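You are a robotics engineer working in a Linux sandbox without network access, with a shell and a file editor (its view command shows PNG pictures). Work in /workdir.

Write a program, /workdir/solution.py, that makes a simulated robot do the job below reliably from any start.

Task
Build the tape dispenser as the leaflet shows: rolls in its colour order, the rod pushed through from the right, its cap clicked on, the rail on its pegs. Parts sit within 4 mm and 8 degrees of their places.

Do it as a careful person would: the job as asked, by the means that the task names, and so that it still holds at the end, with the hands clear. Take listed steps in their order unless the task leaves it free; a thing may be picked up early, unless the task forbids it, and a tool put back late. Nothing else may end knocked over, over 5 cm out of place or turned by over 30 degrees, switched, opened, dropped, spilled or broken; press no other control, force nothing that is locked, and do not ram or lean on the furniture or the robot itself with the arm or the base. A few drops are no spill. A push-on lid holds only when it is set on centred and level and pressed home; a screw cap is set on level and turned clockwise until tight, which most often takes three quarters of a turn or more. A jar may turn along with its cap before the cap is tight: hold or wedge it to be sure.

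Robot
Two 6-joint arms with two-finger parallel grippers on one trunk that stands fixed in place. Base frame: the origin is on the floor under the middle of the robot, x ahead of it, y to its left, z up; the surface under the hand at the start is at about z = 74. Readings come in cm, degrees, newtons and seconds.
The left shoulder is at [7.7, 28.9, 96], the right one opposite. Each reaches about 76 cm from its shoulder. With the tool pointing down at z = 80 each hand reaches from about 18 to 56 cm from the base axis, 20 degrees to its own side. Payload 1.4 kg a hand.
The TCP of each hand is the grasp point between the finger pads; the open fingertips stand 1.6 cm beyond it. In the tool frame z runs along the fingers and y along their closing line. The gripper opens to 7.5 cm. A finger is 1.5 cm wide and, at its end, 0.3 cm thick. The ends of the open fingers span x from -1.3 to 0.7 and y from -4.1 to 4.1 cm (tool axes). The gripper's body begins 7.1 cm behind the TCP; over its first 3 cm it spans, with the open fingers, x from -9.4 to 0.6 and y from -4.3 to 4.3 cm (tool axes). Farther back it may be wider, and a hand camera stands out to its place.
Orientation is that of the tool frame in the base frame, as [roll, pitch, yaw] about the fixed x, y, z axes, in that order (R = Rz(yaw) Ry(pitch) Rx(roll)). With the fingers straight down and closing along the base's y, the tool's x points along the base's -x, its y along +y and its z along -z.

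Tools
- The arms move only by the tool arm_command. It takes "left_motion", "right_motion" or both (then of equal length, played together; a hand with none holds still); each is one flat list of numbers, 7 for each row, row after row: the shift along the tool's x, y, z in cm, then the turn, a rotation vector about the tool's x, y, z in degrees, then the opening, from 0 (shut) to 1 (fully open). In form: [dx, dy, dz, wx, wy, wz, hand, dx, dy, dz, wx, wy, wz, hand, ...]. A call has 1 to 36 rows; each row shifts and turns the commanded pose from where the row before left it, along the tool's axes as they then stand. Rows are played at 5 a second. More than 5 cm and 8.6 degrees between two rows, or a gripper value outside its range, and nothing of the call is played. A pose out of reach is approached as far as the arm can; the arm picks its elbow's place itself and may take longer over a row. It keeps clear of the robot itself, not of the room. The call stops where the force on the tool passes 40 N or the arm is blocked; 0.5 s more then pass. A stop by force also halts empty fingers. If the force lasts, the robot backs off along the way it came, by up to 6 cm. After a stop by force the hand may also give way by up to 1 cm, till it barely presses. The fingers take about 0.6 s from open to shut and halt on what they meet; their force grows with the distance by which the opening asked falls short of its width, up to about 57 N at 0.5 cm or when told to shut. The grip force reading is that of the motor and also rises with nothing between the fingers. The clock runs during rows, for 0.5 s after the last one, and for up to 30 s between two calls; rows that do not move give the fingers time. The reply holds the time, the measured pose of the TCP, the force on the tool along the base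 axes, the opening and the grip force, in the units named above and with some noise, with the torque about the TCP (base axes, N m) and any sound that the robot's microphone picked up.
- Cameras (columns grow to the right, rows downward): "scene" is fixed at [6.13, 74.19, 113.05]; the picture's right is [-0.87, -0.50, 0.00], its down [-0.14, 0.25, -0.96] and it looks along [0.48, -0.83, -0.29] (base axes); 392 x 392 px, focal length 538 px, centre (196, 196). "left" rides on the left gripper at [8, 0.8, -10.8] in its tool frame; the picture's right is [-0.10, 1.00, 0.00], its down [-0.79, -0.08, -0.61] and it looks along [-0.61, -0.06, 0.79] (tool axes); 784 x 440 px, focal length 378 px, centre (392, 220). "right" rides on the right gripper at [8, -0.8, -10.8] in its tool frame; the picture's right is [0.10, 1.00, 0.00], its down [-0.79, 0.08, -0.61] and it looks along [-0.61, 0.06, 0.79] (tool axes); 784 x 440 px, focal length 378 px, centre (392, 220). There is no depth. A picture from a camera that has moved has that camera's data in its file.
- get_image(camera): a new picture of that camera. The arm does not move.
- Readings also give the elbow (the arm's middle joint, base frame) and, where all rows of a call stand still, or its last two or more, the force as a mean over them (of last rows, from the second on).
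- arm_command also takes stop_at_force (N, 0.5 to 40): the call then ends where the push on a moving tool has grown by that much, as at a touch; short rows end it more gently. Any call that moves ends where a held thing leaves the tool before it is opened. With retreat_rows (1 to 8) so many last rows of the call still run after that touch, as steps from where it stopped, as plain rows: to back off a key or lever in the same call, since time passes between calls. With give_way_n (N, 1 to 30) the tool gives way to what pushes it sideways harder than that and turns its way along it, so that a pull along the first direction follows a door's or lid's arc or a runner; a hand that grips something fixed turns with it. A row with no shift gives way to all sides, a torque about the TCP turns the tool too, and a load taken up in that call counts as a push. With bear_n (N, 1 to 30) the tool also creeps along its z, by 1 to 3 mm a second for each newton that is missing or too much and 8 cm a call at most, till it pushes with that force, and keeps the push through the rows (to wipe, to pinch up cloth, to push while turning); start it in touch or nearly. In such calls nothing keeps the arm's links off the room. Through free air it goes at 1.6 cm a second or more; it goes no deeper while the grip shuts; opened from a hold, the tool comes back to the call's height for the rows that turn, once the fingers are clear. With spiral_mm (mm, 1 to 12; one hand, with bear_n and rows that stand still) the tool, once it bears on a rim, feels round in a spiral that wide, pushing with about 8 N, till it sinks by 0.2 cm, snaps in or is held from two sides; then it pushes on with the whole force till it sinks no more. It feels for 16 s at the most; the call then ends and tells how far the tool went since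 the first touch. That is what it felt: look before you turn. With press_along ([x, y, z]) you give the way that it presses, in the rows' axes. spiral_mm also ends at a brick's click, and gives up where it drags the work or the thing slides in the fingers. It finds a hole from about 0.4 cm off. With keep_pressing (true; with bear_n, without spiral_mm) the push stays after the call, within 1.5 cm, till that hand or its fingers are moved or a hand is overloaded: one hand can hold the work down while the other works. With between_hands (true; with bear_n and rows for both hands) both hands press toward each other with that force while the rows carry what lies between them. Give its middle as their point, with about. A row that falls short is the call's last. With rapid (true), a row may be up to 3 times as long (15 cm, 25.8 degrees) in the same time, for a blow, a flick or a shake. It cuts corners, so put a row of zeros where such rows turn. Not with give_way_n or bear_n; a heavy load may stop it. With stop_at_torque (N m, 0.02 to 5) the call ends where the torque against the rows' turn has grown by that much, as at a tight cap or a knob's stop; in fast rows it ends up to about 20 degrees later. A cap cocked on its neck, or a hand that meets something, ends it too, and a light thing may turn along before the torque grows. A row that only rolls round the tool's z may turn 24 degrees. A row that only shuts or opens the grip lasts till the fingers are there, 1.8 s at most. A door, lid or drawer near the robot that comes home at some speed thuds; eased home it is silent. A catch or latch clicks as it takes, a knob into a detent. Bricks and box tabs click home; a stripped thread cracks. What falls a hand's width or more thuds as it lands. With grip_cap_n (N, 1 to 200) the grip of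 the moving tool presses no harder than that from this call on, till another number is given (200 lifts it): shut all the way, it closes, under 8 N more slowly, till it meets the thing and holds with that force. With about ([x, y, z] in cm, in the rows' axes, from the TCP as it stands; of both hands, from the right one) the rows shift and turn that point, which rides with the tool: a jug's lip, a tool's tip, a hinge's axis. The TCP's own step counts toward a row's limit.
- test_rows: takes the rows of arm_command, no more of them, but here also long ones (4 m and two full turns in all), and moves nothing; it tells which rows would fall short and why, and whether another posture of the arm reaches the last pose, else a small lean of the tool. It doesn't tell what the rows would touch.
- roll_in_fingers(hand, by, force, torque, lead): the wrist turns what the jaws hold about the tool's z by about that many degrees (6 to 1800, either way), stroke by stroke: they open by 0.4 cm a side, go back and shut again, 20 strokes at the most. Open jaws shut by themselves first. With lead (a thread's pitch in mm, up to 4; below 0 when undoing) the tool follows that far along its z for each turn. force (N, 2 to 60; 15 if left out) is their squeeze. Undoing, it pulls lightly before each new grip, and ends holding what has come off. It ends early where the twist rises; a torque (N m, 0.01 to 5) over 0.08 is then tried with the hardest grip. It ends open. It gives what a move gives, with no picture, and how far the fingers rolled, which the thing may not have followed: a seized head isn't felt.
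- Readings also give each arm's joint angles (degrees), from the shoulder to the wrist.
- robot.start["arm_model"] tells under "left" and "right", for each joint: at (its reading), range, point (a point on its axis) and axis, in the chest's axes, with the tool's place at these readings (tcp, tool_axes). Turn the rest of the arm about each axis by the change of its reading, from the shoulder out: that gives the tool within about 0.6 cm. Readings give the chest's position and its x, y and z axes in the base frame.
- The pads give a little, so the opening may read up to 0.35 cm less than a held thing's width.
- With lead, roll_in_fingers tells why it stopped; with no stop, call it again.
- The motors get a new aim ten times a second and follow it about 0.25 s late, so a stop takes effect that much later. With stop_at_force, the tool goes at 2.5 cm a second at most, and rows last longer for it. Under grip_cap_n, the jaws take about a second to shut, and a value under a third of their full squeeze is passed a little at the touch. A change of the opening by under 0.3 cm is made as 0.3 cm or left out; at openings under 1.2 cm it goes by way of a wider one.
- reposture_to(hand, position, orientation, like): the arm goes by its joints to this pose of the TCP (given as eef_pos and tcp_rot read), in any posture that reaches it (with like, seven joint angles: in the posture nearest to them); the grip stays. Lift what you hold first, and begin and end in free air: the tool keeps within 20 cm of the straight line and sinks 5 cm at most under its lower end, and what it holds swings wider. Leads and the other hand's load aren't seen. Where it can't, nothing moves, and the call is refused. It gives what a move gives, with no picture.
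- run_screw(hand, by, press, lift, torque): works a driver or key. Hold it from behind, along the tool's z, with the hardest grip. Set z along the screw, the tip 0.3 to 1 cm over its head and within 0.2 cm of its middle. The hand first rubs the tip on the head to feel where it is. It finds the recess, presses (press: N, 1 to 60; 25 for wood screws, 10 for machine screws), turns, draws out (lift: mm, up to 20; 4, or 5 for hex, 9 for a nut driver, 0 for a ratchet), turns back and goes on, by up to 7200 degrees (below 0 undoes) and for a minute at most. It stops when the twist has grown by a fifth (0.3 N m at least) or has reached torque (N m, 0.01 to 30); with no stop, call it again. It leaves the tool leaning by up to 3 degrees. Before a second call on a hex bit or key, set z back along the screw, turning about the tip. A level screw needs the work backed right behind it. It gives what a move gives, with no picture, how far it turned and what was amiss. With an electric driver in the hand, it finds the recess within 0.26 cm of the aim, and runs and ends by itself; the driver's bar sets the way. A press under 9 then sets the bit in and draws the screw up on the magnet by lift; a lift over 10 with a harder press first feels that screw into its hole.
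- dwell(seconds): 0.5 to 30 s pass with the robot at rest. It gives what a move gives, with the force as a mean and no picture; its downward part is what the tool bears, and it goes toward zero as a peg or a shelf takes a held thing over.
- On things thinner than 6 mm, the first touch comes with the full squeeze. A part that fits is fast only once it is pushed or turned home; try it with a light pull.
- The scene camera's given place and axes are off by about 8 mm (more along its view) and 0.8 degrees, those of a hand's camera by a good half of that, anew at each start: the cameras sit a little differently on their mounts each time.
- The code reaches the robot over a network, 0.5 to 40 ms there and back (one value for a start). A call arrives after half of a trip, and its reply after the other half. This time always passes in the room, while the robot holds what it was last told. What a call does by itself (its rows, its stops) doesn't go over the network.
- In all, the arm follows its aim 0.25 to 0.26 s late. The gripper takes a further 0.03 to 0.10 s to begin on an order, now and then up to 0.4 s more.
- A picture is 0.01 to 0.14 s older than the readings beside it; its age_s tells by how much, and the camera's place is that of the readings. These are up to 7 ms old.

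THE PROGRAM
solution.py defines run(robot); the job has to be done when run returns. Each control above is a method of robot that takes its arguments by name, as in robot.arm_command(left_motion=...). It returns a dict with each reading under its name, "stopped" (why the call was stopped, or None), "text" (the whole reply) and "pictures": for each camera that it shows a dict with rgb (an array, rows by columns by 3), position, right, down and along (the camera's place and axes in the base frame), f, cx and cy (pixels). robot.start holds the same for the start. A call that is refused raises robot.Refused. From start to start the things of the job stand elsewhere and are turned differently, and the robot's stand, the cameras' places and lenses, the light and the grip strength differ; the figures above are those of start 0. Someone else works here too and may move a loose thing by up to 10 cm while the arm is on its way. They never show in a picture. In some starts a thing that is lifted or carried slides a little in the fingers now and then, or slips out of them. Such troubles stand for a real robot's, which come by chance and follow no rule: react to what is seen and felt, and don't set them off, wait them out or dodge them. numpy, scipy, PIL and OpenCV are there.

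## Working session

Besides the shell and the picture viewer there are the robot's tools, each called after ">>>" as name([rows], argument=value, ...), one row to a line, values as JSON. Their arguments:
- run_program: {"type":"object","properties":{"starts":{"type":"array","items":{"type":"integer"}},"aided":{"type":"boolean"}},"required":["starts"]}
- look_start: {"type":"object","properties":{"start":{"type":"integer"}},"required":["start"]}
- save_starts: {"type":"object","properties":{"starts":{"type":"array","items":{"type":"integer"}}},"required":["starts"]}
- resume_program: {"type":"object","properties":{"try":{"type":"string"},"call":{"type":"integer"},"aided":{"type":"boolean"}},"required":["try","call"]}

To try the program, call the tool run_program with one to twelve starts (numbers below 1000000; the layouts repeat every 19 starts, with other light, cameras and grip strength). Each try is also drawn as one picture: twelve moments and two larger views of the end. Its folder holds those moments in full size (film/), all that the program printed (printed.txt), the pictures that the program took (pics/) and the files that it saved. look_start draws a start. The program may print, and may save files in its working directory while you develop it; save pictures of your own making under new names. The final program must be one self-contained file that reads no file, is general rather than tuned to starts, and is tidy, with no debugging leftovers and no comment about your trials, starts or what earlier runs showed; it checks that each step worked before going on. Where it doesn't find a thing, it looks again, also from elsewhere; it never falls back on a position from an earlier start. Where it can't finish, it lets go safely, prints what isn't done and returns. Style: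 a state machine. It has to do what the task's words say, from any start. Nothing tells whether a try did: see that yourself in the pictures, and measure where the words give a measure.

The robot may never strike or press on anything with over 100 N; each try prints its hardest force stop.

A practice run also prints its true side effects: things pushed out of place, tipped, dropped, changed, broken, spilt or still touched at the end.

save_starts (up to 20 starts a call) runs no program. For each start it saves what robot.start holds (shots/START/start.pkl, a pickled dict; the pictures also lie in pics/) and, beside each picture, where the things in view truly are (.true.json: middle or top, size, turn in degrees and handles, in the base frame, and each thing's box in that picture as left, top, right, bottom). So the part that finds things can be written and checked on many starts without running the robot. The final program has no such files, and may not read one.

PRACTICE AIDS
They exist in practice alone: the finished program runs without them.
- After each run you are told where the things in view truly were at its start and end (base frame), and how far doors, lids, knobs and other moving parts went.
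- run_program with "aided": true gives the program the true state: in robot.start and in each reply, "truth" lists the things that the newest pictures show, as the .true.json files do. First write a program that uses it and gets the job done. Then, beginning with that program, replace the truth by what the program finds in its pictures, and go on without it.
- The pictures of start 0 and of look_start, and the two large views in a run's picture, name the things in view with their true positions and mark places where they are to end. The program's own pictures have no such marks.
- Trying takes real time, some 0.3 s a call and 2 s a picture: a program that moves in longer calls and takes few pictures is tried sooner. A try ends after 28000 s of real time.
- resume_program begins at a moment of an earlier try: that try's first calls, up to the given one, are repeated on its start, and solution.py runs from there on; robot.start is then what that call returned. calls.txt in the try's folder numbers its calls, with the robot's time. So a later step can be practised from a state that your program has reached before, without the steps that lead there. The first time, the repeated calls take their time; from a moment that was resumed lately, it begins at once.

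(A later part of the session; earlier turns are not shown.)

```bash
cd /workdir && python3 camstat.py 2>&1 | tail -12; cat src/j_job.py | head -150
```

```text
no mat /workdir/shots/195 left
319 cameras
green | low 90r:40.9 263l:83.6 309l:85.3 293l:85.4 1l:87.6 236l:87.7 | median 116 | high 290r:157 283l:159 8r:163 228r:164 245l:171 334l:174
b/r | low 238r:0.262 334l:0.267 285l:0.279 255r:0.285 235r:0.291 278l:0.302 | median 0.452 | high 324r:0.582 330r:0.584 90r:0.597 319r:0.602 281l:0.625 281r:0.628
tint | low 333r:-0.0406 282r:0.0271 212l:0.0317 241r:0.0366 271l:0.0483 8l:0.0521 | median 0.115 | high 1l:0.172 216l:0.177 302r:0.18 300l:0.184 205r:0.189 274l:0.191
noise | low 14r:0.0083 252l:0.00883 228l:0.00895 290r:0.00932 324r:0.00938 10r:0.00946 | median 0.0157 | high 269r:0.0288 205l:0.03 309l:0.0306 13l:0.0311 263l:0.0326 90r:0.0345
sharp | low 224r:2.03 10r:2.14 17r:2.15 326r:2.19 261l:2.2 286r:2.2 | median 2.9 | high 310l:3.81 262l:3.82 303l:3.83 288l:3.84 6l:3.85 289l:3.87
sat | low 219l:0 251l:0 227l:0 318l:0 261l:0 233l:0 | median 0.015 | high 6r:0.151 288r:0.151 260l:0.157 230r:0.158 247l:0.165 314r:0.182
mat share | low 299l:0.109 14l:0.134 318l:0.135 337l:0.137 242l:0.145 204l:0.152 | median 0.306 | high 0l:0.412 5r:0.415 246r:0.417 307l:0.418 233r:0.418 251l:0.419
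# ---------------------------------------------------------------- the job

# Stations of the left hand, mirrored for the right: distance from the robot, place along the board, yaw and pitch.
BEARINGS = ((26, 26, 0, -5), (27, 34, 0, -5), (27, 18, 10, 0), (32, 38, 0, 0), (30, 42, -20, 0))
SURVEY = ((25, 8, -15, 0), (33, 18, -90, 0), (37, 33, -15, -10), (32, 42, -90, -5), (26, 28, 0, -5))
SEARCH = ((22, 14, -40, -20), (36, 8, 0, -10), (36, 24, -30, -10), (24, 36, 20, -15))
ROD_SHOWN = shift(0, -21, 2) @ ROD_SEAT
SITE_YAW = -5   # spares the right wrist while it holds the rod far out


class Job(Hands):
    """One method for each state."""

    def __init__(self, robot):
        super().__init__(robot)
        self.robot, self.start, self.order = robot, robot.start, None
        self.based = self.homed = self.clicked = self.checked = False
        self.drag, self.faults = 0.0, []
        self.head_grasp = Grasp(0, self.right, pinch((0, -10, -0.4), 90, 40, -12), 2.4, 4.0)
        self.cap_grasp = Grasp(0, self.left, pinch((0, 0.3, -0.4), -90, 45), 2.4, 4.0)

    def get_bearings(self):
        """Ties both hand cameras to the board."""
        for arm in self.arms:
            arm.find_mount(View(self.start["pictures"][arm.hand]))
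        self.lookouts = []
        for arm in self.arms:
            for x, y, yaw, pitch in BEARINGS:
                pose = shift(x, y * arm.side, 99) @ tool_axes(yaw * arm.side, pitch)
                arm.swing(arm.kin.inverse(pose), opening=0 if arm.mount is not None else OPEN)
                view = self.look(arm)
                if view.fixed:
                    self.lookouts.append(view)
                    break
            else:
                raise Trouble("the %s camera does not find the board" % arm.hand)
        return "survey"

    def roaming(self):
        """The arms that hold nothing that is built in, or too long to be swung about."""
        return [arm for arm in self.arms if not arm.load or arm.load.seat is None and arm.load is not self.rod]

    def survey(self):
        """Looks over the whole board with the free hands and finds every part."""
        views, self.lookouts = self.lookouts, []
        for arm in self.roaming():
            self.park(arm)
        for stations, least, margin in ((SURVEY, 0.6, 0), (SEARCH, 0.5, 10)):
            for arm in self.roaming():
                for x, y, yaw, pitch in stations:
                    point = shift(self.spot(x, 0)[0, 3], y * arm.side, 24 if arm.load else 20)
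                    with contextlib.suppress(Trouble):
                        posture = self.nearest(arm, point @ tool_axes(yaw * arm.side, pitch))
                        self.travel(arm, posture, None if arm.load else 0)
                        views += [view for view in [self.look(arm)] if view.fixed]
                self.park(arm)
            self.check_parts(views)
            self.search(views, least, margin)
            if not self.lost():
                break
        else:
            raise Trouble("the %s is not to be seen" % self.lost()[0].name)
        self.racks = self.racks or [(Solid(part.rack), flat(*part.pose[:2, 3], yaw_of(part.pose)))
                                    for part in self.parts if part.rack is not None]

    def read_leaflet(self):
        """Reads the colour order from the leaflet behind the board."""
        stations = (self.right, -14, 30), (self.right, -20, 26), (self.left, -6, 30), (self.left, 10, 34)
        for arm, y, distance in stations:
            self.watch(arm, (24, y, 6), 0, 35, distance, shift())
            self.order = leaflet_order(self.look(arm))
            self.park(arm)
            if self.order:
                return
        raise Trouble("the leaflet cannot be read")

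    def check_parts(self, views):
        """Forgets every loose part that is not where it was, or where it was last meant to sit."""
        for part in self.parts:
            loose = part.seat is None or part is self.cap and not self.clicked
            if loose and all(arm.load is not part for arm in self.arms):
                try:
                    if part.seat is None and part.place is not None and self.base.pose is not None:
                        self.check_seat(part, part.place, views)
                    elif part.pose is not None:
                        self.relocate(part, views)
                except Trouble:
                    part.pose = part.seat = part.place = None
                    self.set_base(self.base.pose)

    def site_cost(self, pose):
        """How ill a place suits the work on the base."""
        x, y, _ = apply(inverse(self.left.cal.robot), pose[:3, 3])
        block = BASE.at(pose)[:1]
        room = clearance(block, self.bodies([self.base, self.rail]), 2.5)
        blocked = clearance(block, RAIL.at(self.rail.pose)) < 2.5
        awkward = ((x - 32) / 4) ** 2 + ((y - 2.5) / 2.5) ** 2 + ((yaw_of(pose) - SITE_YAW) / 3) ** 2
        return awkward + (2.5 - room) ** 3 + 1.5 * blocked

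    def place_base(self):
        """Brings the base square before the robot with its pegs in front; tells whether it is there."""
        sites = [self.spot(x, y, SITE_YAW) for x in range(28, 40) for y in range(0, 9)]
        costs = [self.site_cost(site) for site in sites]
        site = sites[np.argmin(costs)]
        good = self.site_cost(self.base.pose) < min(costs) + 1.2
        block = BASE.at(self.base.pose if good else site)[:1]
        note("site", site[:3, 3], min(costs), self.site_cost(self.base.pose))  #dev
        if clearance(block, RAIL.at(self.rail.pose)) < (1.8 if good else 2.5):
            spots = self.free_spots(self.rail, range(22, 46, 2), range(-30, 40, 4), (0, 180), 3.5)
            goals = [(np.dot(apart(pose, self.rail.pose), (0.03, 0.003)) + 0.1 * max(pose[0, 3] - site[0, 3], 0), pose)
                     for pose in spots if clearance(block, RAIL.at(pose), 4) >= 3.5]
            self.convey(self.rail, self.handles(self.rail), sorted(goals, key=first)[:30], 30)
        elif not good:
            self.convey(self.base, self.handles(self.base), [(0, site)], 200)
        else:
            self.based = True

    def set_divider(self):
        """Stands the nearest divider in the rightmost free slot."""
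        slot = min(y for y in SLOTS if not any(d.seat is not None and abs(d.seat[1, 3] - y) < 1 for d in self.dividers))
        part = min((d for d in self.dividers if d.seat is None), key=lambda d: d.pose[1, 3])
        seat = shift(AXIS_X, slot, AXIS_Z)
        over = shift(z=3.1) @ seat
        grasps = [Grasp(abs(pitch - 20) / 30, self.left, pinch((0, 0, 0.5), -90, pitch), 5.6, 7.0)
                  for pitch in (5, 20)]
        grasps += [Grasp(9, self.left, pinch((0, 0.2, 1), -90, 52), 5.6, 7.2)]   # for one that lies flat
        grasp = self.choose(part, grasps, [self.base.pose @ seat])
        arm = grasp.arm
        self.take(part, grasp, 30, 2.5)
        self.travel(arm, arm.joints(self.base.pose @ shift(z=0.5) @ over @ grasp.tool))
        for aside in (shift(y=y) for y in (0, 0, 0.15, -0.15, 0.28, -0.28)):
            self.poise(arm, lambda: self.base.pose @ aside @ over, box((-2.8, 2.8), (0,), (-3.7, 0)), (0.1, 0.08, 0.3))
            if self.guide(arm, [shift(z=-0.15) @ aside @ seat], 2.5)[2] < 0.7:
                break
            self.guide(arm, [aside @ over], 3)
        else:
            raise Trouble("the divider does not go into its slot")
        self.let_go(arm, 5)
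        self.check_seat(part, seat, [self.look(arm)])

    def set_roll(self):
        """Opens the gap between two loose dividers with a corner of the next roll, and lowers it into its cradle."""
        part, y = next((roll, y) for colour, y in zip(self.order[::-1], CRADLES[::-1]) for roll in self.rolls
                       if roll.name.startswith(colour) and roll.seat is None)

        def cornered(aside, height, tilt):
            return shift(AXIS_X, y + aside, TOP + height) @ spin(X, tilt) @ shift(0, 1.25, 2.2)

        over, low = cornered(-0.45, 0.7, 20), cornered(-1.25, -3.3, 0)
        grasps = [Grasp(abs(pitch - 8) / 30, self.right, pinch((0, 0, 1.35), 0, pitch), 2.5, 4.2)
```

```bash
cd /workdir && cat src/h_scene.py src/g_find.py
```

```text
# ---------------------------------------------------------------- the scene

# The leaflet leans back on a stand: its sheet, the room that it takes, and all the room in which it may stand.
SHEET = Shape("white", [apply(spin(Y, 25), box((0, 0.3), (-21, 21), (0, 29.7)))], outlined=[0], spacing=1.0)
STAND = Solid([(x + 0.47 * z, y, z) for x in (-0.5, 13) for y in (-21.5, 21.5) for z in (-0.3, 28)])
BEHIND = Solid([(x + 0.5 * z, y, z) for x in (19, 32) for y in (-32, 30) for z in (-1, 29)])
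BESIDE = [Solid(box((-17, 32), (side * 47, side * 75), (-1, 6))) for side in (1, -1)]
TRUNK = [Solid(box((-20, 13), (-45, 45), (60, 89))), Solid(box((-20, 10), (-45, 45), (89, 105)))]


def lowest(bodies):
    return min(apply(T, solid.points)[:, 2].min() for solid, T in bodies)


def highest(bodies):
    return max(apply(T, solid.points)[:, 2].max() for solid, T in bodies)


class Scene:
    """Both arms and what is known of the things round them."""

    def __init__(self, robot):
        self.left, self.right = self.arms = Arm(robot, "left"), Arm(robot, "right")
        self.racks, self.leaflet, self.mixed = [], (BEHIND, shift()), False
        self.base = Part("base", BASE, BASE_RESTS, guises=[spin(Z, 180)])
        rolled = [spin(Z, yaw) @ spin(Y, angle) for angle in (0, 15, 30) for yaw in (0, 180)][1:]
        self.rolls = [Part(colour + " roll", shape, ROLL_RESTS, rolled, rack=(2.4, 2.8, 1.3), laid=1)
                      for colour, shape in ROLLS.items()]
        self.rod = Part("rod", ROD, ROD_RESTS, rack=(1.0, 8.0, 1.4), laid=1)
        self.cap = Part("cap", CAP, CAP_RESTS, guises=[spin(Z, a) for a in (90, 180, 270)], rack=(1.3, 1.3, 0.7))
        self.dividers = [Part("divider", DIVIDER, DIVIDER_RESTS, [spin(Z, 180)], rack=(3.2, 0.9, 0.95), laid=2)
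                         for _ in SLOTS]
        self.rail = Part("rail", RAIL, RAIL_RESTS, [spin(Z, 180)])
        for part in (*self.rolls, self.rod, self.cap):
            part.round = True
        self.parts = [self.base, *self.rolls, self.rod, self.cap, *self.dividers, self.rail]

    def other(self, arm):
        return self.right if arm is self.left else self.left

    def bodies(self, without=(), racks=True):
        """The solids of all parts whose place is known, and of the racks."""
        return [body for part in self.parts if part.pose is not None and part not in without
                for body in part.shape.at(part.pose)] + self.racks * racks

    def room(self, arm, q, width=None, load=None, alone=False, enough=2.0):
        """The clearance of an arm in a posture, with its load or with a given (part, hold)."""
        part, hold = load or (arm.load, arm.hold)
        *hand, forearm = arm.solids(q, width)
        hand += part.shape.at(arm.cal.pose(q, arm.slack) @ hold) if part else []
        fixed = [self.leaflet] + [(solid, shift()) for solid in BESIDE]
        points = np.vstack([apply(T, solid.points) for solid, T in hand])
        least = min(enough, (points[:, 2] - ground(points)).min())
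        least = clearance(hand + [forearm], self.bodies([part]) + fixed, least)
        if not alone:
            least = clearance(hand + [forearm], self.other(arm).solids(), least + 2) - 2
        return clearance(hand, [(solid, arm.cal.robot) for solid in TRUNK], least + 1.5) - 1.5

    def height(self, arm, q):
        """How far the fingers or their load are over the mat."""
        tool = arm.cal.pose(q, arm.slack)
        return lowest(finger_solids(tool, arm.width) + (arm.load.shape.at(tool @ arm.hold) if arm.load else []))

    def passable(self, arm, route, width, margin):
        """Whether the swings from posture to posture keep clear, and high except near their two ends."""
        ends = [(arm.kin.forward(q)[:3, 3], self.room(arm, q, width), self.height(arm, q))
                for q in (route[0], route[-1])]
        for a, b in zip(route, route[1:]):
            far, angle = apart(arm.kin.forward(a), arm.kin.forward(b))
            for s in np.linspace(0, 1, int(far / 1.5 + angle / 6) + 3)[1:]:
                q, need, high = a + s * (b - a), margin, 9.5
                for tip, room, height in ends:
                    away = arm.kin.forward(q)[:3, 3] - tip
                    need = min(need, room - 0.25 + 0.15 * np.linalg.norm(away))
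                    high = min(high, height - 2.5 + np.linalg.norm(away[:2]))
                if self.height(arm, q) < high or self.room(arm, q, width, enough=need + 0.1) < need:
                    return False
        return True

    def nearest(self, arm, pose):
        """A posture in free air at this pose, or as near to it as the arm reaches."""
        easy = apply(arm.cal.robot, (31, 26 * arm.side, 93))
        for s in np.linspace(0, 1, 11):
            q = arm.joints(frame(pose[:3, :3], pose[:3, 3] + s * (easy - pose[:3, 3])))
            if q is not None and self.room(arm, q) > 1.5:
                return q
        return None

    def travel(self, arm, goal, opening=None):
        """Swings an arm to a posture, over whatever is in the way."""
        if goal is None:
            raise Trouble("a pose is out of reach")
        width = max(arm.width, opening or 0)
        here, there = arm.pose, arm.cal.pose(goal, arm.slack)
        routes, detours = [[]], []
        for height in (10.5, 14, 18):
            up, over = (self.nearest(arm, shift(z=max(height - self.height(arm, q), 0)) @ T)
                        for q, T in ((arm.q, here), (goal, there)))
            routes += [[up], [over], [up, over]]
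            if up is not None and over is not None:
                halfway = shift(z=7) @ arm.cal.pose((up + over) / 2, arm.slack)
                detours += [[up, self.nearest(arm, pose), over] for pose in (halfway, self.parked(arm))]
        for margin, route in itertools.product((1.5, 0.8), routes + detours):
            if all(q is not None for q in route) and self.passable(arm, [arm.q, *route, goal], width, margin):
                stopped = arm.swing(*route, goal, opening=opening)
                if stopped:
                    raise Trouble("the %s arm was stopped on its way: %s" % (arm.hand, stopped))
                return
        raise Trouble("the %s arm has no clear way" % arm.hand)

    def parked(self, arm):
        return arm.cal.robot @ shift(27, 36 * arm.side, 96) @ tool_axes(-30 * arm.side)

    def park(self, arm):
        q = self.nearest(arm, self.parked(arm))
        if q is None or np.abs(q - arm.q).max() > 5:
            self.travel(arm, q)

    def watch(self, arm, target, yaw, pitch, distance, origin=None):
        """Brings a camera to where it sees a point of the base, or of another frame, clear of the fingers."""
        origin = self.base.pose if origin is None else origin
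        axes = (origin @ tool_axes(yaw, pitch))[:3, :3]
        eye = apply(origin, target) - distance * axes @ arm.mount[:3, :3] @ unit(np.array([0, -0.3, 1]))
        self.travel(arm, self.nearest(arm, frame(axes, eye - axes @ arm.mount[:3, 3])), None if arm.load else 0)

    def spot(self, x, y, yaw=0.0):
        """A pose on the mat, given by its place before the robot."""
        return flat(*apply(self.left.cal.robot, (x, y, 0))[:2], yaw)

    def look(self, arm, free=True):
        view = arm.look(free)
        view.fingers += self.other(arm).solids()
        KEEP.append(dict(jpg=cv2.imencode('.png', view.raw.astype(np.uint8))[1], f=view.f, pose=view.pose, fixed=view.fixed, tool=view.tool, width=arm.width, hand=arm.hand, parts=[p.pose for p in self.parts]))  #dev
        note('look', len(KEEP) - 1, arm.hand, view.fixed, arm.cal.rest[:3], arm.reply['time'])  #dev
        return view

    def fit(self, part, expected, spread, views, pivot=(0, 0, 0)):
        spread = np.array(spread) * [1, 1, 1, 1, not part.round, 1]
        riders = [rider for rider in self.parts if rider.seat is not None and part is self.base]
        others = self.bodies([part, *riders])
        others += [body for rider in riders for body in rider.shape.at(expected @ rider.seat)]
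        return Fit(part.shape, expected, spread, views, others, pivot)

    def book(self, part, pose):
        part.pose = pose
        if part.seat is not None:
            part.seat = inverse(self.base.pose) @ pose

    def set_base(self, pose):
        self.base.pose = pose
        for part in self.parts:
            if part.seat is not None:
                part.pose = None if pose is None else pose @ part.seat

    def best_guise(self, part, guess, spread, views):
        return max((self.fit(part, guess @ guise, spread, views) for guise in part.guises),
                   key=lambda fit: (fit.support - 0.6) * fit.count if fit.support > 0.6 else fit.support - 0.6)

    def lost(self):
        return [part for part in self.parts if part.pose is None and part.seat is None]

    def search(self, views, least, margin):
        """Finds in these pictures the parts whose place is not known; each find explains what it hides.

        What can roll is also looked for within the margin round the board.
        """
        fresh, rosy = [], [roll for roll in self.rolls if roll.shape is ROSY]
        self.mixed |= all(roll.pose is None and roll.seat is None for roll in rosy)
        for threshold in (0.75, 0.64, 0.6, least, least):
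            for shape in dict.fromkeys(part.shape for part in self.lost()):
                fresh += self.search_shape(shape, views, threshold, margin)
                self.set_base(self.base.pose)
        for part in fresh:
            part.pose = self.fit(part, part.pose, np.array(part.spread) / 2, views).pose
        self.set_base(self.base.pose)
        if self.mixed and all(roll.pose is not None for roll in rosy):
            self.tell_apart(*rosy, views)
        if self.leaflet[0] is BEHIND and clearance(self.bodies(racks=False), [self.leaflet], 2) < 1.5:
            self.find_leaflet(views)

    def tell_apart(self, pink, purple, views):
        """Of the two rosy rolls, the bluer is the purple one."""
        def blueness(roll):
            points = apply(roll.pose, drum(1.9, -0.5, 0.5))
            violet, rosy = (sum(view.likeness(colour, view.project(points)).sum() for view in views)
                            for colour in ("violet", "rosy"))
            return violet / (rosy + 1)

        note("rosy", blueness(pink), blueness(purple))  #dev
        if blueness(pink) > blueness(purple):
            pink.pose, pink.spread, purple.pose, purple.spread = purple.pose, purple.spread, pink.pose, pink.spread
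        self.mixed = False

    def find_leaflet(self, views):
        """Measures where the leaflet stands, so that a hand can go close to it."""
        guesses = (flat(x, y, yaw, -0.5) for x, y, yaw in box((21, 24), (-8, -3, 2, 7), (-10, -3, 4, 11)))
        fits = (Fit(SHEET, guess, (1.2, 2, 0.1, 0, 0.5, 3), views) for guess in guesses)
        fit = max(fits, key=lambda fit: fit.evidence)
        note("sheet", fit.pose[:3, 3], yaw_of(fit.pose), fit.support, fit.count)  #dev
        if fit.sure:
            self.leaflet = STAND, fit.pose

    def search_shape(self, shape, views, threshold, margin):
        missing = [part for part in self.lost() if part.shape is shape]
        found, finds, part = [], [], missing[0]
        for unusual, (rest, yaws, spread) in enumerate(part.rests):
            count = (2 if unusual else 6) + 2 * len(missing)
            for guess in candidates(views, shape, rest, yaws, count, self.bodies(racks=False), margin * part.round):
                fit = self.best_guise(part, guess, spread, views)
                found += [(fit.support - 0.08 * bool(unusual), fit.pose, spread)] * (fit.count > 50)
        for support, pose, spread in sorted(found, key=lambda item: -item[0]):
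            others = self.bodies([self.base] * int(pose[2, 3] > DECK + 1.2), racks=False)
            if missing and support > threshold and clearance(shape.at(pose), others, 0) > -0.25:
                finds.append(missing.pop())
                finds[-1].pose, finds[-1].spread, finds[-1].place = pose, spread, None
                note("found", part.name, pose[:3, 3], round(yaw_of(pose), 1), support, threshold)  #dev
        return finds


# ---------------------------------------------------------------- finding things

CELL = 0.5
PRINTED_HUES = {"pink": 67, "yellow": 329, "green": 266, "blue": 183, "purple": 106}


def occupancy(views, points, colour):
    """For each point: it has that colour in the pictures that see it, and none shows the mat behind it."""
    total, count, empty = np.zeros((3, len(points)), np.float32)
    for view in views:
        uv, eye = view.project(points), view.pose[:3, 3]
        seen = sample(view.clear(), uv) * ((points - eye) @ view.pose[:3, 2] > 3)
        behind = eye + (points - eye) * eye[2] / np.maximum(eye[2] - points[:, 2:], 0.1)
        like_table = (colour == "wood") & (np.abs(behind[:, :2]) > BOARD).any(1)
        total += seen * view.likeness(colour, uv) * (1 - 0.4 * like_table)
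        empty = np.maximum(empty, seen * view.likeness("mat", uv))
        count += seen
    return total / np.maximum(count, 1) * (1 - empty)


def template(shape, rest):
    """Weighted probes (point, colour, weight) inside and round a shape that lies in a resting pose."""
    probes = []
    for solid, colour in zip(shape.solids, shape.colours):
        points = apply(rest, solid.points)
        low, high = points.min(0), points.max(0)
        counts = np.clip((high - low) / 0.7, 1, np.clip((high - low) / 1.5, 2, 7)).astype(int)
        xs, ys, zs = (np.linspace(a, b, 2 * count + 1)[1::2] for a, b, count in zip(low, high, counts))
        inside = box(xs, ys, zs)
        inside[:, :2] += (inside[:, :2] - (low + high)[:2] / 2) * 0.1
        zs = zs[len(zs) // 2:]
        around = np.vstack([box((low[0] - 1, high[0] + 1), ys, zs), box(xs, (low[1] - 1, high[1] + 1), zs)])
        probes += [(p, colour, 1 / len(inside)) for p in inside] + [(p, colour, -0.8 / len(around)) for p in around]
    return probes


def candidates(views, shape, rest, yaws, count, taken, margin):
    """The likeliest poses of a shape that rests on the board or within a margin round it, best first."""
    xs, ys = (np.arange(-half + CELL, half, CELL) for half in BOARD + margin)
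    plane, layers, pad = box(xs, ys, (0,)), {}, 30
    plane[:, 2] = ground(plane)
    probes = template(shape, rest)
    for point, colour, _ in probes:
        key = colour, round(point[2] / CELL)
        if key not in layers:
            layers[key] = np.pad(occupancy(views, plane + key[1] * CELL * Z, colour).reshape(len(xs), len(ys)), pad)
    scores = np.zeros((len(yaws), len(xs), len(ys)), np.float32)
    for score, yaw in zip(scores, yaws):
        cells = np.rint(apply(spin(Z, yaw), [p for p, _, _ in probes]) / CELL).astype(int)
        for (i, j, k), (_, colour, weight) in zip(cells + [pad, pad, 0], probes):
            score += weight / len(shape.colours) * layers[colour, k][i:i + len(xs), j:j + len(ys)]
    best, found = scores.max(0), []
    for points in (apply(pose, solid.points) for solid, pose in taken):
        if points[:, 2].max() > rest[2, 3] + 0.2:
            footprint = np.rint((points[:, 1::-1] - (ys[0], xs[0])) / CELL).astype(np.int32)
            cv2.fillConvexPoly(best, cv2.convexHull(footprint), 0)
    while len(found) < count and best.max() > 0.15:
        i, j = np.unravel_index(best.argmax(), best.shape)
        found.append(frame(p=plane[i * len(ys) + j]) @ spin(Z, yaws[scores[:, i, j].argmax()]) @ rest)
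        best[max(i - 3, 0):i + 4, max(j - 3, 0):j + 4] = 0
    return found


def leaflet_order(view):
    """The colours, left to right, that the leaflet's plan shows between the rod's red ends; None if unclear."""
    red = cv2.morphologyEx((view.map("red") * view.clear() > 0.5).astype(np.uint8), cv2.MORPH_OPEN, square(3))
    _, _, stats, centres = cv2.connectedComponentsWithStats(red)
    shades = Shades(view.raw, view.gain)
    shades, readings = np.dstack([shades.warm, shades.tint]), []
    for left, right in itertools.permutations(centres[1:][np.argsort(-stats[1:, 4])[:20]] + 0.5, 2):
        along = right - left
        across, middles = along[::-1] * [1, -1], (left + right) / 2 - CRADLES[:, None] / 19.9 * along
        rightward = view.pose[:3, :2] @ along
        if -rightward[1] < max(50, 0.8 * np.linalg.norm(along)):
            continue
        paper = np.median(sample(shades, np.vstack([middles + k * across for k in (-0.4, -0.3, 0.3, 0.4)])), axis=0)
        warm, tint = (np.mean([sample(shades, middles + k * across) for k in (-0.05, 0, 0.05)], axis=0) - paper).T
        if np.hypot(warm, tint).min() > 0.15:
            hues = np.degrees(np.arctan2(tint, warm))
            readings += [(np.abs(wrap(hues - [PRINTED_HUES[colour] for colour in order])).max(), order)
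                         for order in itertools.permutations(ROLLS)]
    error, order = min(readings, default=(180, None))
    note("leaflet", error, order)  #dev
    return order if error < 25 else None
```

```bash
cd /workdir && sed -n 150,500p src/j_job.py
```

```text
        grasps = [Grasp(abs(pitch - 8) / 30, self.right, pinch((0, 0, 1.35), 0, pitch), 2.5, 4.2)
                  for pitch in (-5, 8, 20, 35)]
        grasp = self.choose(part, grasps, [self.base.pose @ over, self.base.pose @ low])
        arm = grasp.arm
        self.take(part, grasp, 15, 2.5)
        self.travel(arm, arm.joints(self.base.pose @ shift(z=0.7) @ over @ grasp.tool))
        for push in (2.1, 2.4, 2.7):
            self.poise(arm, lambda: self.base.pose @ over, [(0, -1.25, -2.2)], (0.25, 0.15, 0.25))
            opening = [cornered(-0.45, -0.55, 20), cornered(0.2 - push, -0.55, 20),
                       cornered(-push, -0.55, 0), cornered(-push, -1.3, 0)]
            if self.guide(arm, opening, 2.5)[2] < 0.6 and self.guide(arm, [cornered(-1.25, -2, 0), low], 2.5)[2] < 0.6:
                break
            arm.line(shift(z=TOP + 3.5 - (arm.pose @ arm.hold)[2, 3]) @ arm.pose)
        else:
            raise Trouble("the %s does not go between its dividers" % part.name)
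        self.let_go(arm, 3)
        self.check_seat(part, shift(AXIS_X, y, ROLL_Z), [self.look(arm)])

    def row(self):
        """The built-in dividers from right to left."""
        return sorted(self.dividers, key=lambda part: part.place[1, 3])

    def take_rod(self):
        """The left hand holds the rod while the right changes from a grasp that reaches it to one that threads it."""
        if self.left.load is not self.rod:
            grasps = [Grasp((20 - pitch + roll) / 40, self.right, pinch((0, -9.8, -0.5), 90, pitch, roll), 2.4, 4.0)
                      for pitch in (0, 10, 20) for roll in (0, 10)]
            grasp = self.choose(self.rod, grasps, [self.base.pose @ ROD_SHOWN])
            self.take(self.rod, grasp, 200, 3)
            self.travel(self.right, self.right.joints(self.base.pose @ ROD_SHOWN @ grasp.tool))
            self.sight_load(self.right, [self.look(self.right)])
            self.rod.spread = CARRIED
            self.seize(self.rod, Grasp(0, self.left, pinch((0, 7.5, -0.9), -90, 25), 1.0, 3.5), 200)
        if self.right.load:
            self.let_go(self.right, 3)
        self.seize(self.rod, self.head_grasp, 200)
        self.let_go(self.left, 3)

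    def aim_rod(self):
        """Lines the rod up with the holes and feels its tip into the first."""
        arm, divider, before = self.right, self.row()[0], shift(y=-20.6) @ ROD_SEAT
        self.travel(arm, arm.joints(self.base.pose @ shift(0, -1, 0.5) @ before @ inverse(arm.hold)))
        for height in (0, 0.18, -0.18):
            self.watch(self.left, (AXIS_X, -10, AXIS_Z), -10, 20, 22)
            self.poise(arm, lambda: self.base.pose @ shift(divider.seat[0, 3] - AXIS_X, 0, height) @ before,
                       [(0, 10.7, 0), (0, -9.7, 0)], [(0.12, 0.4, 0.12), (0.3, 0.4, 0.3)], 1.5 * Y, self.left)
            tru(self, "poised")  #dev
            if self.drive_rod(-18.5, divider, 4, height=height).short < 0.45:
                break
            self.guide(arm, [before], 3)
            self.let_go(self.left, 2.8)
        else:
            raise Trouble("the rod misses the first hole")
        self.rod.seat, self.rod.place, self.rod.spread = inverse(self.base.pose) @ self.rod.pose, ROD_SEAT, THREADED

    def steady(self, part):
        """Pinches a built-in divider by its top, which stands it upright."""
        arm = self.left
        grasp = Grasp(0, arm, pinch((0, 0, 2.5), 0, 10), 0.5, 3.0)
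        if arm.load is not part:
            if arm.load:
                self.let_go(arm, 2.8)
            self.travel(arm, arm.joints(self.base.pose @ shift(z=2.8) @ part.place @ grasp.tool), grasp.opening)
            self.track_base([self.look(arm)])
            upright = self.base.pose @ part.place
            lean = (apply(part.pose, 4.5 * Z) - apply(upright, 4.5 * Z))[:2]
            self.close_on(part, grasp, upright @ grasp.tool, shift(*lean, 2.8), 200)
            tru(self, "steady")  #dev

    def bear(self, arm, seat, sign=1):
        """A push, or pull, along the rod by the hand that holds its head or its cap."""
        middle = apply(arm.hold, (0, -9.7 if arm.load is self.rod else 0, 0))
        return Push(arm, self.base.pose @ seat @ inverse(arm.hold), middle, -sign * arm.side * self.base.pose[:3, 1])

    def sight_hands(self):
        """Looks where the base and the held parts have got to."""
        self.track_base([self.look(arm, free=not arm.load) for arm in self.arms])
        for arm in self.arms:
            if arm.load:
                self.check_grip(arm)
        tru(self, "relaxed")  #dev
        note("rod at", difference(self.base.pose @ ROD_SEAT, self.rod.pose) * [1, 1, 1, 57, 57, 57])  #dev

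    def drive_rod(self, depth, divider, most, known=0.0, height=-0.05):
        """Moves the rod to so far beyond its seat while the left hand bears down on a divider, and so on the base."""
        self.steady(divider)
        sign = np.sign(depth - self.rod_depth())
        down = self.base.pose[:3, :3] @ unit(np.array([0, -0.3 * sign, -1]))
        weight = Weight(self.left, self.left.pose, self.left.hold[:3, 3], down)
        press = Press(self.bear(self.right, shift(z=height) @ ROD_SEAT, sign), weight, 4)
        press.close(sign * depth, 1.5, most, known)
        self.sight_hands()
        return press

    def rod_depth(self):
        return (inverse(self.base.pose @ ROD_SEAT) @ self.rod.pose)[1, 3]

    def holes_passed(self):
        return int((SLOTS < ROD_SEAT[1, 3] + self.rod_depth() + 9.8).sum())

    def push_rod(self):
        """Pushes the rod through one more hole. It sits tight, and would lever a loose divider out of its slot."""
        self.hold_end(self.rod)
        passed, row = self.holes_passed(), self.row()
        depth, most = SLOTS[-1 - passed] + 1.7 - 10.7 - ROD_SEAT[1, 3], self.drag + 6 if passed else 26
        for divider in (row[max(passed - 1, 0)], row[passed]):
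            press = self.drive_rod(depth, divider, most, self.drag)
            if self.holes_passed() > passed:
                self.drag = self.drag if passed else press.force
                return
            if passed:
                self.drive_rod(depth - 2.8, divider, most)
        raise Trouble("the rod does not go through a hole")

    def home_rod(self):
        """Pushes the rod a little too far, since drawing it back rights the divider that it has dragged over."""
        self.hold_end(self.rod)
        for divider, extra in zip(self.row()[4:], (2, 5)):
            self.drive_rod(0.55, divider, self.drag + extra, self.drag)
            if self.rod_depth() > -0.15:
                break
        else:
            raise Trouble("the rod does not go home")
        for _ in range(2):
            if self.rod_depth() > 0.12:
                self.right.line(shift(*-(0.1 + self.rod_depth()) * self.base.pose[:3, 1]) @ self.right.pose, free=False)
                self.sight_hands()
        self.let_go(self.right, 3)
        self.let_go(self.left, 3)
        self.homed = True

    def headroom(self, arm, seat):
        """How far short of its seat the load must stop for the fingers to stay off the outer dividers."""
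        outer = [body for y in SLOTS[[0, -1]] for body in DIVIDER.at(shift(AXIS_X, y, AXIS_Z))]
        return next(short for short in np.arange(0, 8, 0.1) if short > 7.8 or clearance(
            finger_solids(shift(y=arm.side * short) @ seat @ inverse(arm.hold), arm.width), outer, 0.1) >= 0.1)

    def hold_end(self, part):
        """Takes the built-in rod by its head, or its cap, with the hand leaning away from the dividers."""
        grasp = self.head_grasp if part is self.rod else self.cap_grasp
        arm = grasp.arm
        if arm.load is part and self.headroom(arm, part.place) < 0.45:
            return
        if arm.load:
            self.let_go(arm, 3)
        self.seize(part, grasp, 200 if part is self.rod else 50)

    def rod_end(self):
        """The pose of the cap when it is home on the rod, as the rod lies in the last hole."""
        x, _, z = self.row()[-1].seat[:3, 3]
        return shift(x, CAP_SEAT[1, 3] + self.rod_depth(), z)

    def set_cap(self):
        """Slides the cap onto the rod's tip."""
        grasps = [Grasp(abs(36 - pitch) / 20, self.left, pinch((0, 0.35, pitch / 100 - 0.5), -90, pitch), 2.4, 4.0)
                  for pitch in (32, 36)]
        grasp = self.choose(self.cap, grasps, [self.base.pose @ CAP_SEAT])
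        arm, before = grasp.arm, shift(y=2.4)
        self.hold_end(self.rod)
        self.take(self.cap, grasp, 50, 3)
        self.travel(arm, arm.joints(self.base.pose @ shift(0, 2.5, 0.5) @ before @ self.rod_end() @ grasp.tool))
        for aside in (shift(x, 0, z) for x, z in ((0, 0.18), (0, 0.38), (0, -0.1), (0.25, 0.2), (-0.25, 0.2))):
            self.poise(arm, lambda: self.base.pose @ before @ aside @ self.rod_end(), [(0, -1.1, 0)],
                       (0.08, 0.3, 0.08), -1.5 * Y)
            tru(self, "poised")  #dev
            depth = -max(self.headroom(arm, CAP_SEAT) - 0.5 - self.rod_depth(), 0.2)
            if self.press_cap(aside @ self.rod_end(), depth, 10).short < 0.7:
                break
            self.guide(arm, [before @ self.rod_end()], 3)
        else:
            raise Trouble("the cap does not slide onto the rod")
        self.cap.seat, self.cap.place, self.cap.spread = inverse(self.base.pose) @ self.cap.pose, CAP_SEAT, CAPPED

    def press_cap(self, seat, depth, most):
        press = Press(self.bear(self.left, seat), self.bear(self.right, shift(y=self.rod_depth()) @ ROD_SEAT))
        press.close(depth, 1.4, most)
        self.clicked = press.snapped
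        self.sight_hands()
        return press

    def click_cap(self):
        """Presses cap and head toward each other till the cap is heard to click."""
        self.hold_end(self.rod)
        self.hold_end(self.cap)
        self.press_cap(self.rod_end(), 1.5, 32)
        if not self.clicked:
            raise Trouble("the cap does not click")

    def set_rail(self):
        """Lowers the rail onto its pegs, watched from the side by the other hand."""
        grasps = [Grasp(pitch / 30, arm, pinch((0, -y * arm.side, 0.55), -90 * arm.side, pitch), 1.4, 3.0)
                  for arm in self.arms for pitch, y in ((5, 0.5), (15, 1.25))]
        grasp = self.choose(self.rail, grasps, [self.base.pose @ RAIL_SEAT])
        arm, watcher, over = grasp.arm, self.other(grasp.arm), shift(z=1.9) @ RAIL_SEAT
        self.take(self.rail, grasp, 40, 2.5)
        self.travel(arm, arm.joints(self.base.pose @ shift(-1.5, 0, 1) @ over @ grasp.tool))
        self.watch(watcher, (PEG_X, PEG_Y * watcher.side, 4), -55 * watcher.side, 35, 25)
        holes = box((0,), (-PEG_Y, PEG_Y), (-1.3,))
        for aside in (shift(x, y) for x, y in ((0, 0), (0, 0), (0, 0.12), (0, -0.12), (0.12, 0), (-0.12, 0))):
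            self.poise(arm, lambda: self.base.pose @ aside @ over, holes, (0.08, 0.08, 0.25), watcher=watcher)
            tru(self, "poised")  #dev
            if self.guide(arm, [shift(z=0.1) @ aside @ RAIL_SEAT], 2)[2] < 0.8:
                break
            self.guide(arm, [aside @ over], 3)
        else:
            raise Trouble("the rail misses its pegs")
        tru(self, "down")  #dev
        push = Push(arm, self.base.pose @ RAIL_SEAT @ inverse(arm.hold), arm.hold[:3, 3], -Z)
        for most in (4, 10, 18):
            Press(push).close(0.5, 2, most)
            if push.depth > -0.35:
                break
        else:
            self.guide(arm, [over], 3)
            raise Trouble("the rail does not go down on its pegs")
        self.let_go(arm, 4, 2.0)
        self.check_seat(self.rail, RAIL_SEAT, [self.look(arm), self.look(watcher)])
        self.checked = False

    def misplaced(self, arm):
        """Measures from above all that is built in, and tells which parts are not seen to sit in their places."""
        self.watch(arm, (-1.3, 0, AXIS_Z), 0, 5, 26)
        views, parts = [self.look(arm)], set()
        self.track_base(views)
        tru(self, "inspect")  #dev
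        for part in self.parts:
            if part.seat is not None:
                fit = self.fit_seat(part, views)
                far, angle = apart(self.base.pose @ part.place, fit.pose)
                note("final", part.name, difference(self.base.pose @ part.place, fit.pose) * [1, 1, 1, 57, 57, 57], fit.support, fit.count)  #dev
                if fit.support > 0.5 and part in self.rolls:
                    self.book(part, fit.pose)
                if fit.support < 0.5 or far > 0.4 or angle > 8:
                    parts.add(part)
        return parts

    def askew(self, divider):
        """Whether a divider leans, or has let a roll stray toward it."""
        gap = min(abs(roll.seat[1, 3] - divider.place[1, 3]) for roll in self.rolls)
        return apart(divider.seat, divider.place)[1] > 2.5 or gap < PITCH / 2 - 0.3

    def inspect(self):
        """Stands leaning dividers upright, which centres the rolls too; what one camera doubts, the other looks at."""
        for arm in self.arms:
            if arm.load:
                self.let_go(arm, 4)
        self.park(self.right)
        untouched, doubtful = self.row(), self.misplaced(self.left)
        while any(map(self.askew, untouched)):
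            divider = next(filter(self.askew, untouched))
            untouched.remove(divider)
            self.steady(divider)
            self.let_go(self.left, 2.8)
            doubtful = self.misplaced(self.left)
        self.park(self.left)
        if doubtful:
            doubtful &= self.misplaced(self.right)
            self.park(self.right)
        self.faults = ["the %s is not seen to sit in its place" % part.name for part in self.parts if part in doubtful]
        self.checked = True

    def lift_clear(self, arm):
        if self.height(arm, arm.q) < 10:
            arm.line(shift(z=10.5 - self.height(arm, arm.q)) @ arm.pose)

    def recover(self):
        """Frees the hands of what is lost or built in, but for a rod that needs support, and lifts them clear."""
        for arm in self.arms:
            if arm.load and not self.holds(arm):
                if arm.load.seat is None and self.other(arm).load is not arm.load:
                    arm.load.pose = None
                arm.load = None
                arm.grip(arm.grasp.opening)
        for arm in self.arms:
            if arm.load and arm.load.seat is not None and (arm.load is not self.rod or self.homed):
                self.let_go(arm, 4)
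        if self.left.load and self.left.load is self.right.load:
            self.let_go(self.left, 4)
        for arm in self.roaming():
            self.lift_clear(arm)
        return "survey"

    def give_up(self):
        """Sets down what the hands still carry, and lifts them clear."""
        for arm in self.arms:
            try:
                if arm.load and arm.load.seat is None:
                    self.put_down(arm)
            except (Trouble, self.robot.Refused) as trouble:
                print("put_down: %s" % trouble)
            try:
                if arm.load:
                    self.let_go(arm, 4)
                self.lift_clear(arm)
            except (Trouble, self.robot.Refused) as trouble:
                print("lift_clear: %s" % trouble)

    def next_state(self):
        if not self.order:
            return "read_leaflet"
        if not self.based:
            return "place_base"
        for state, parts in (("set_divider", self.dividers), ("set_roll", self.rolls)):
            if any(part.seat is None for part in parts):
                return state
        if self.rod.seat is None:
            ready = self.right.load is self.rod and self.right.grasp is self.head_grasp and not self.left.load
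            return "aim_rod" if ready else "take_rod"
        if not self.homed:
            return "push_rod" if self.holes_passed() < 5 else "home_rod"
        if self.cap.seat is None:
            return "set_cap"
        if not self.clicked:
            return "click_cap"
        if not self.checked:
            return "inspect"
        return "set_rail" if self.rail.seat is None else None

    def undone(self):
        steps = ["the %s is not built in" % part.name for part in self.parts[1:] if part.seat is None]
        steps += ["the rod is not home"] * (not self.homed) + ["the cap is not clicked on"] * (not self.clicked)
        return list(dict.fromkeys(steps + self.faults))

    def run(self, state="get_bearings"):
        """Goes from state to state till all is done, or till one stage has taken too many tries."""
        tries = collections.Counter()
        while state:
            checkpoint(self, state)  #dev
            stage = sum(part.seat is not None for part in self.parts)
            tries[stage] += 1
            if tries[stage] > 32 or tries[stage, "troubles"] > 6:
                self.give_up()
                break
            try:
                state = getattr(self, state)() or self.next_state()
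            except (Trouble, self.robot.Refused) as trouble:
                note("TROUBLE", state, trouble)  #dev
                print("%s: %s" % (state, trouble))
                tries[stage, "troubles"] += 1
                state = "recover" if state != "get_bearings" else state
        print("Not done: %s." % "; ".join(self.undone()) if self.undone() else "The dispenser is built.")


def run(robot):
    Job(robot).run()
```

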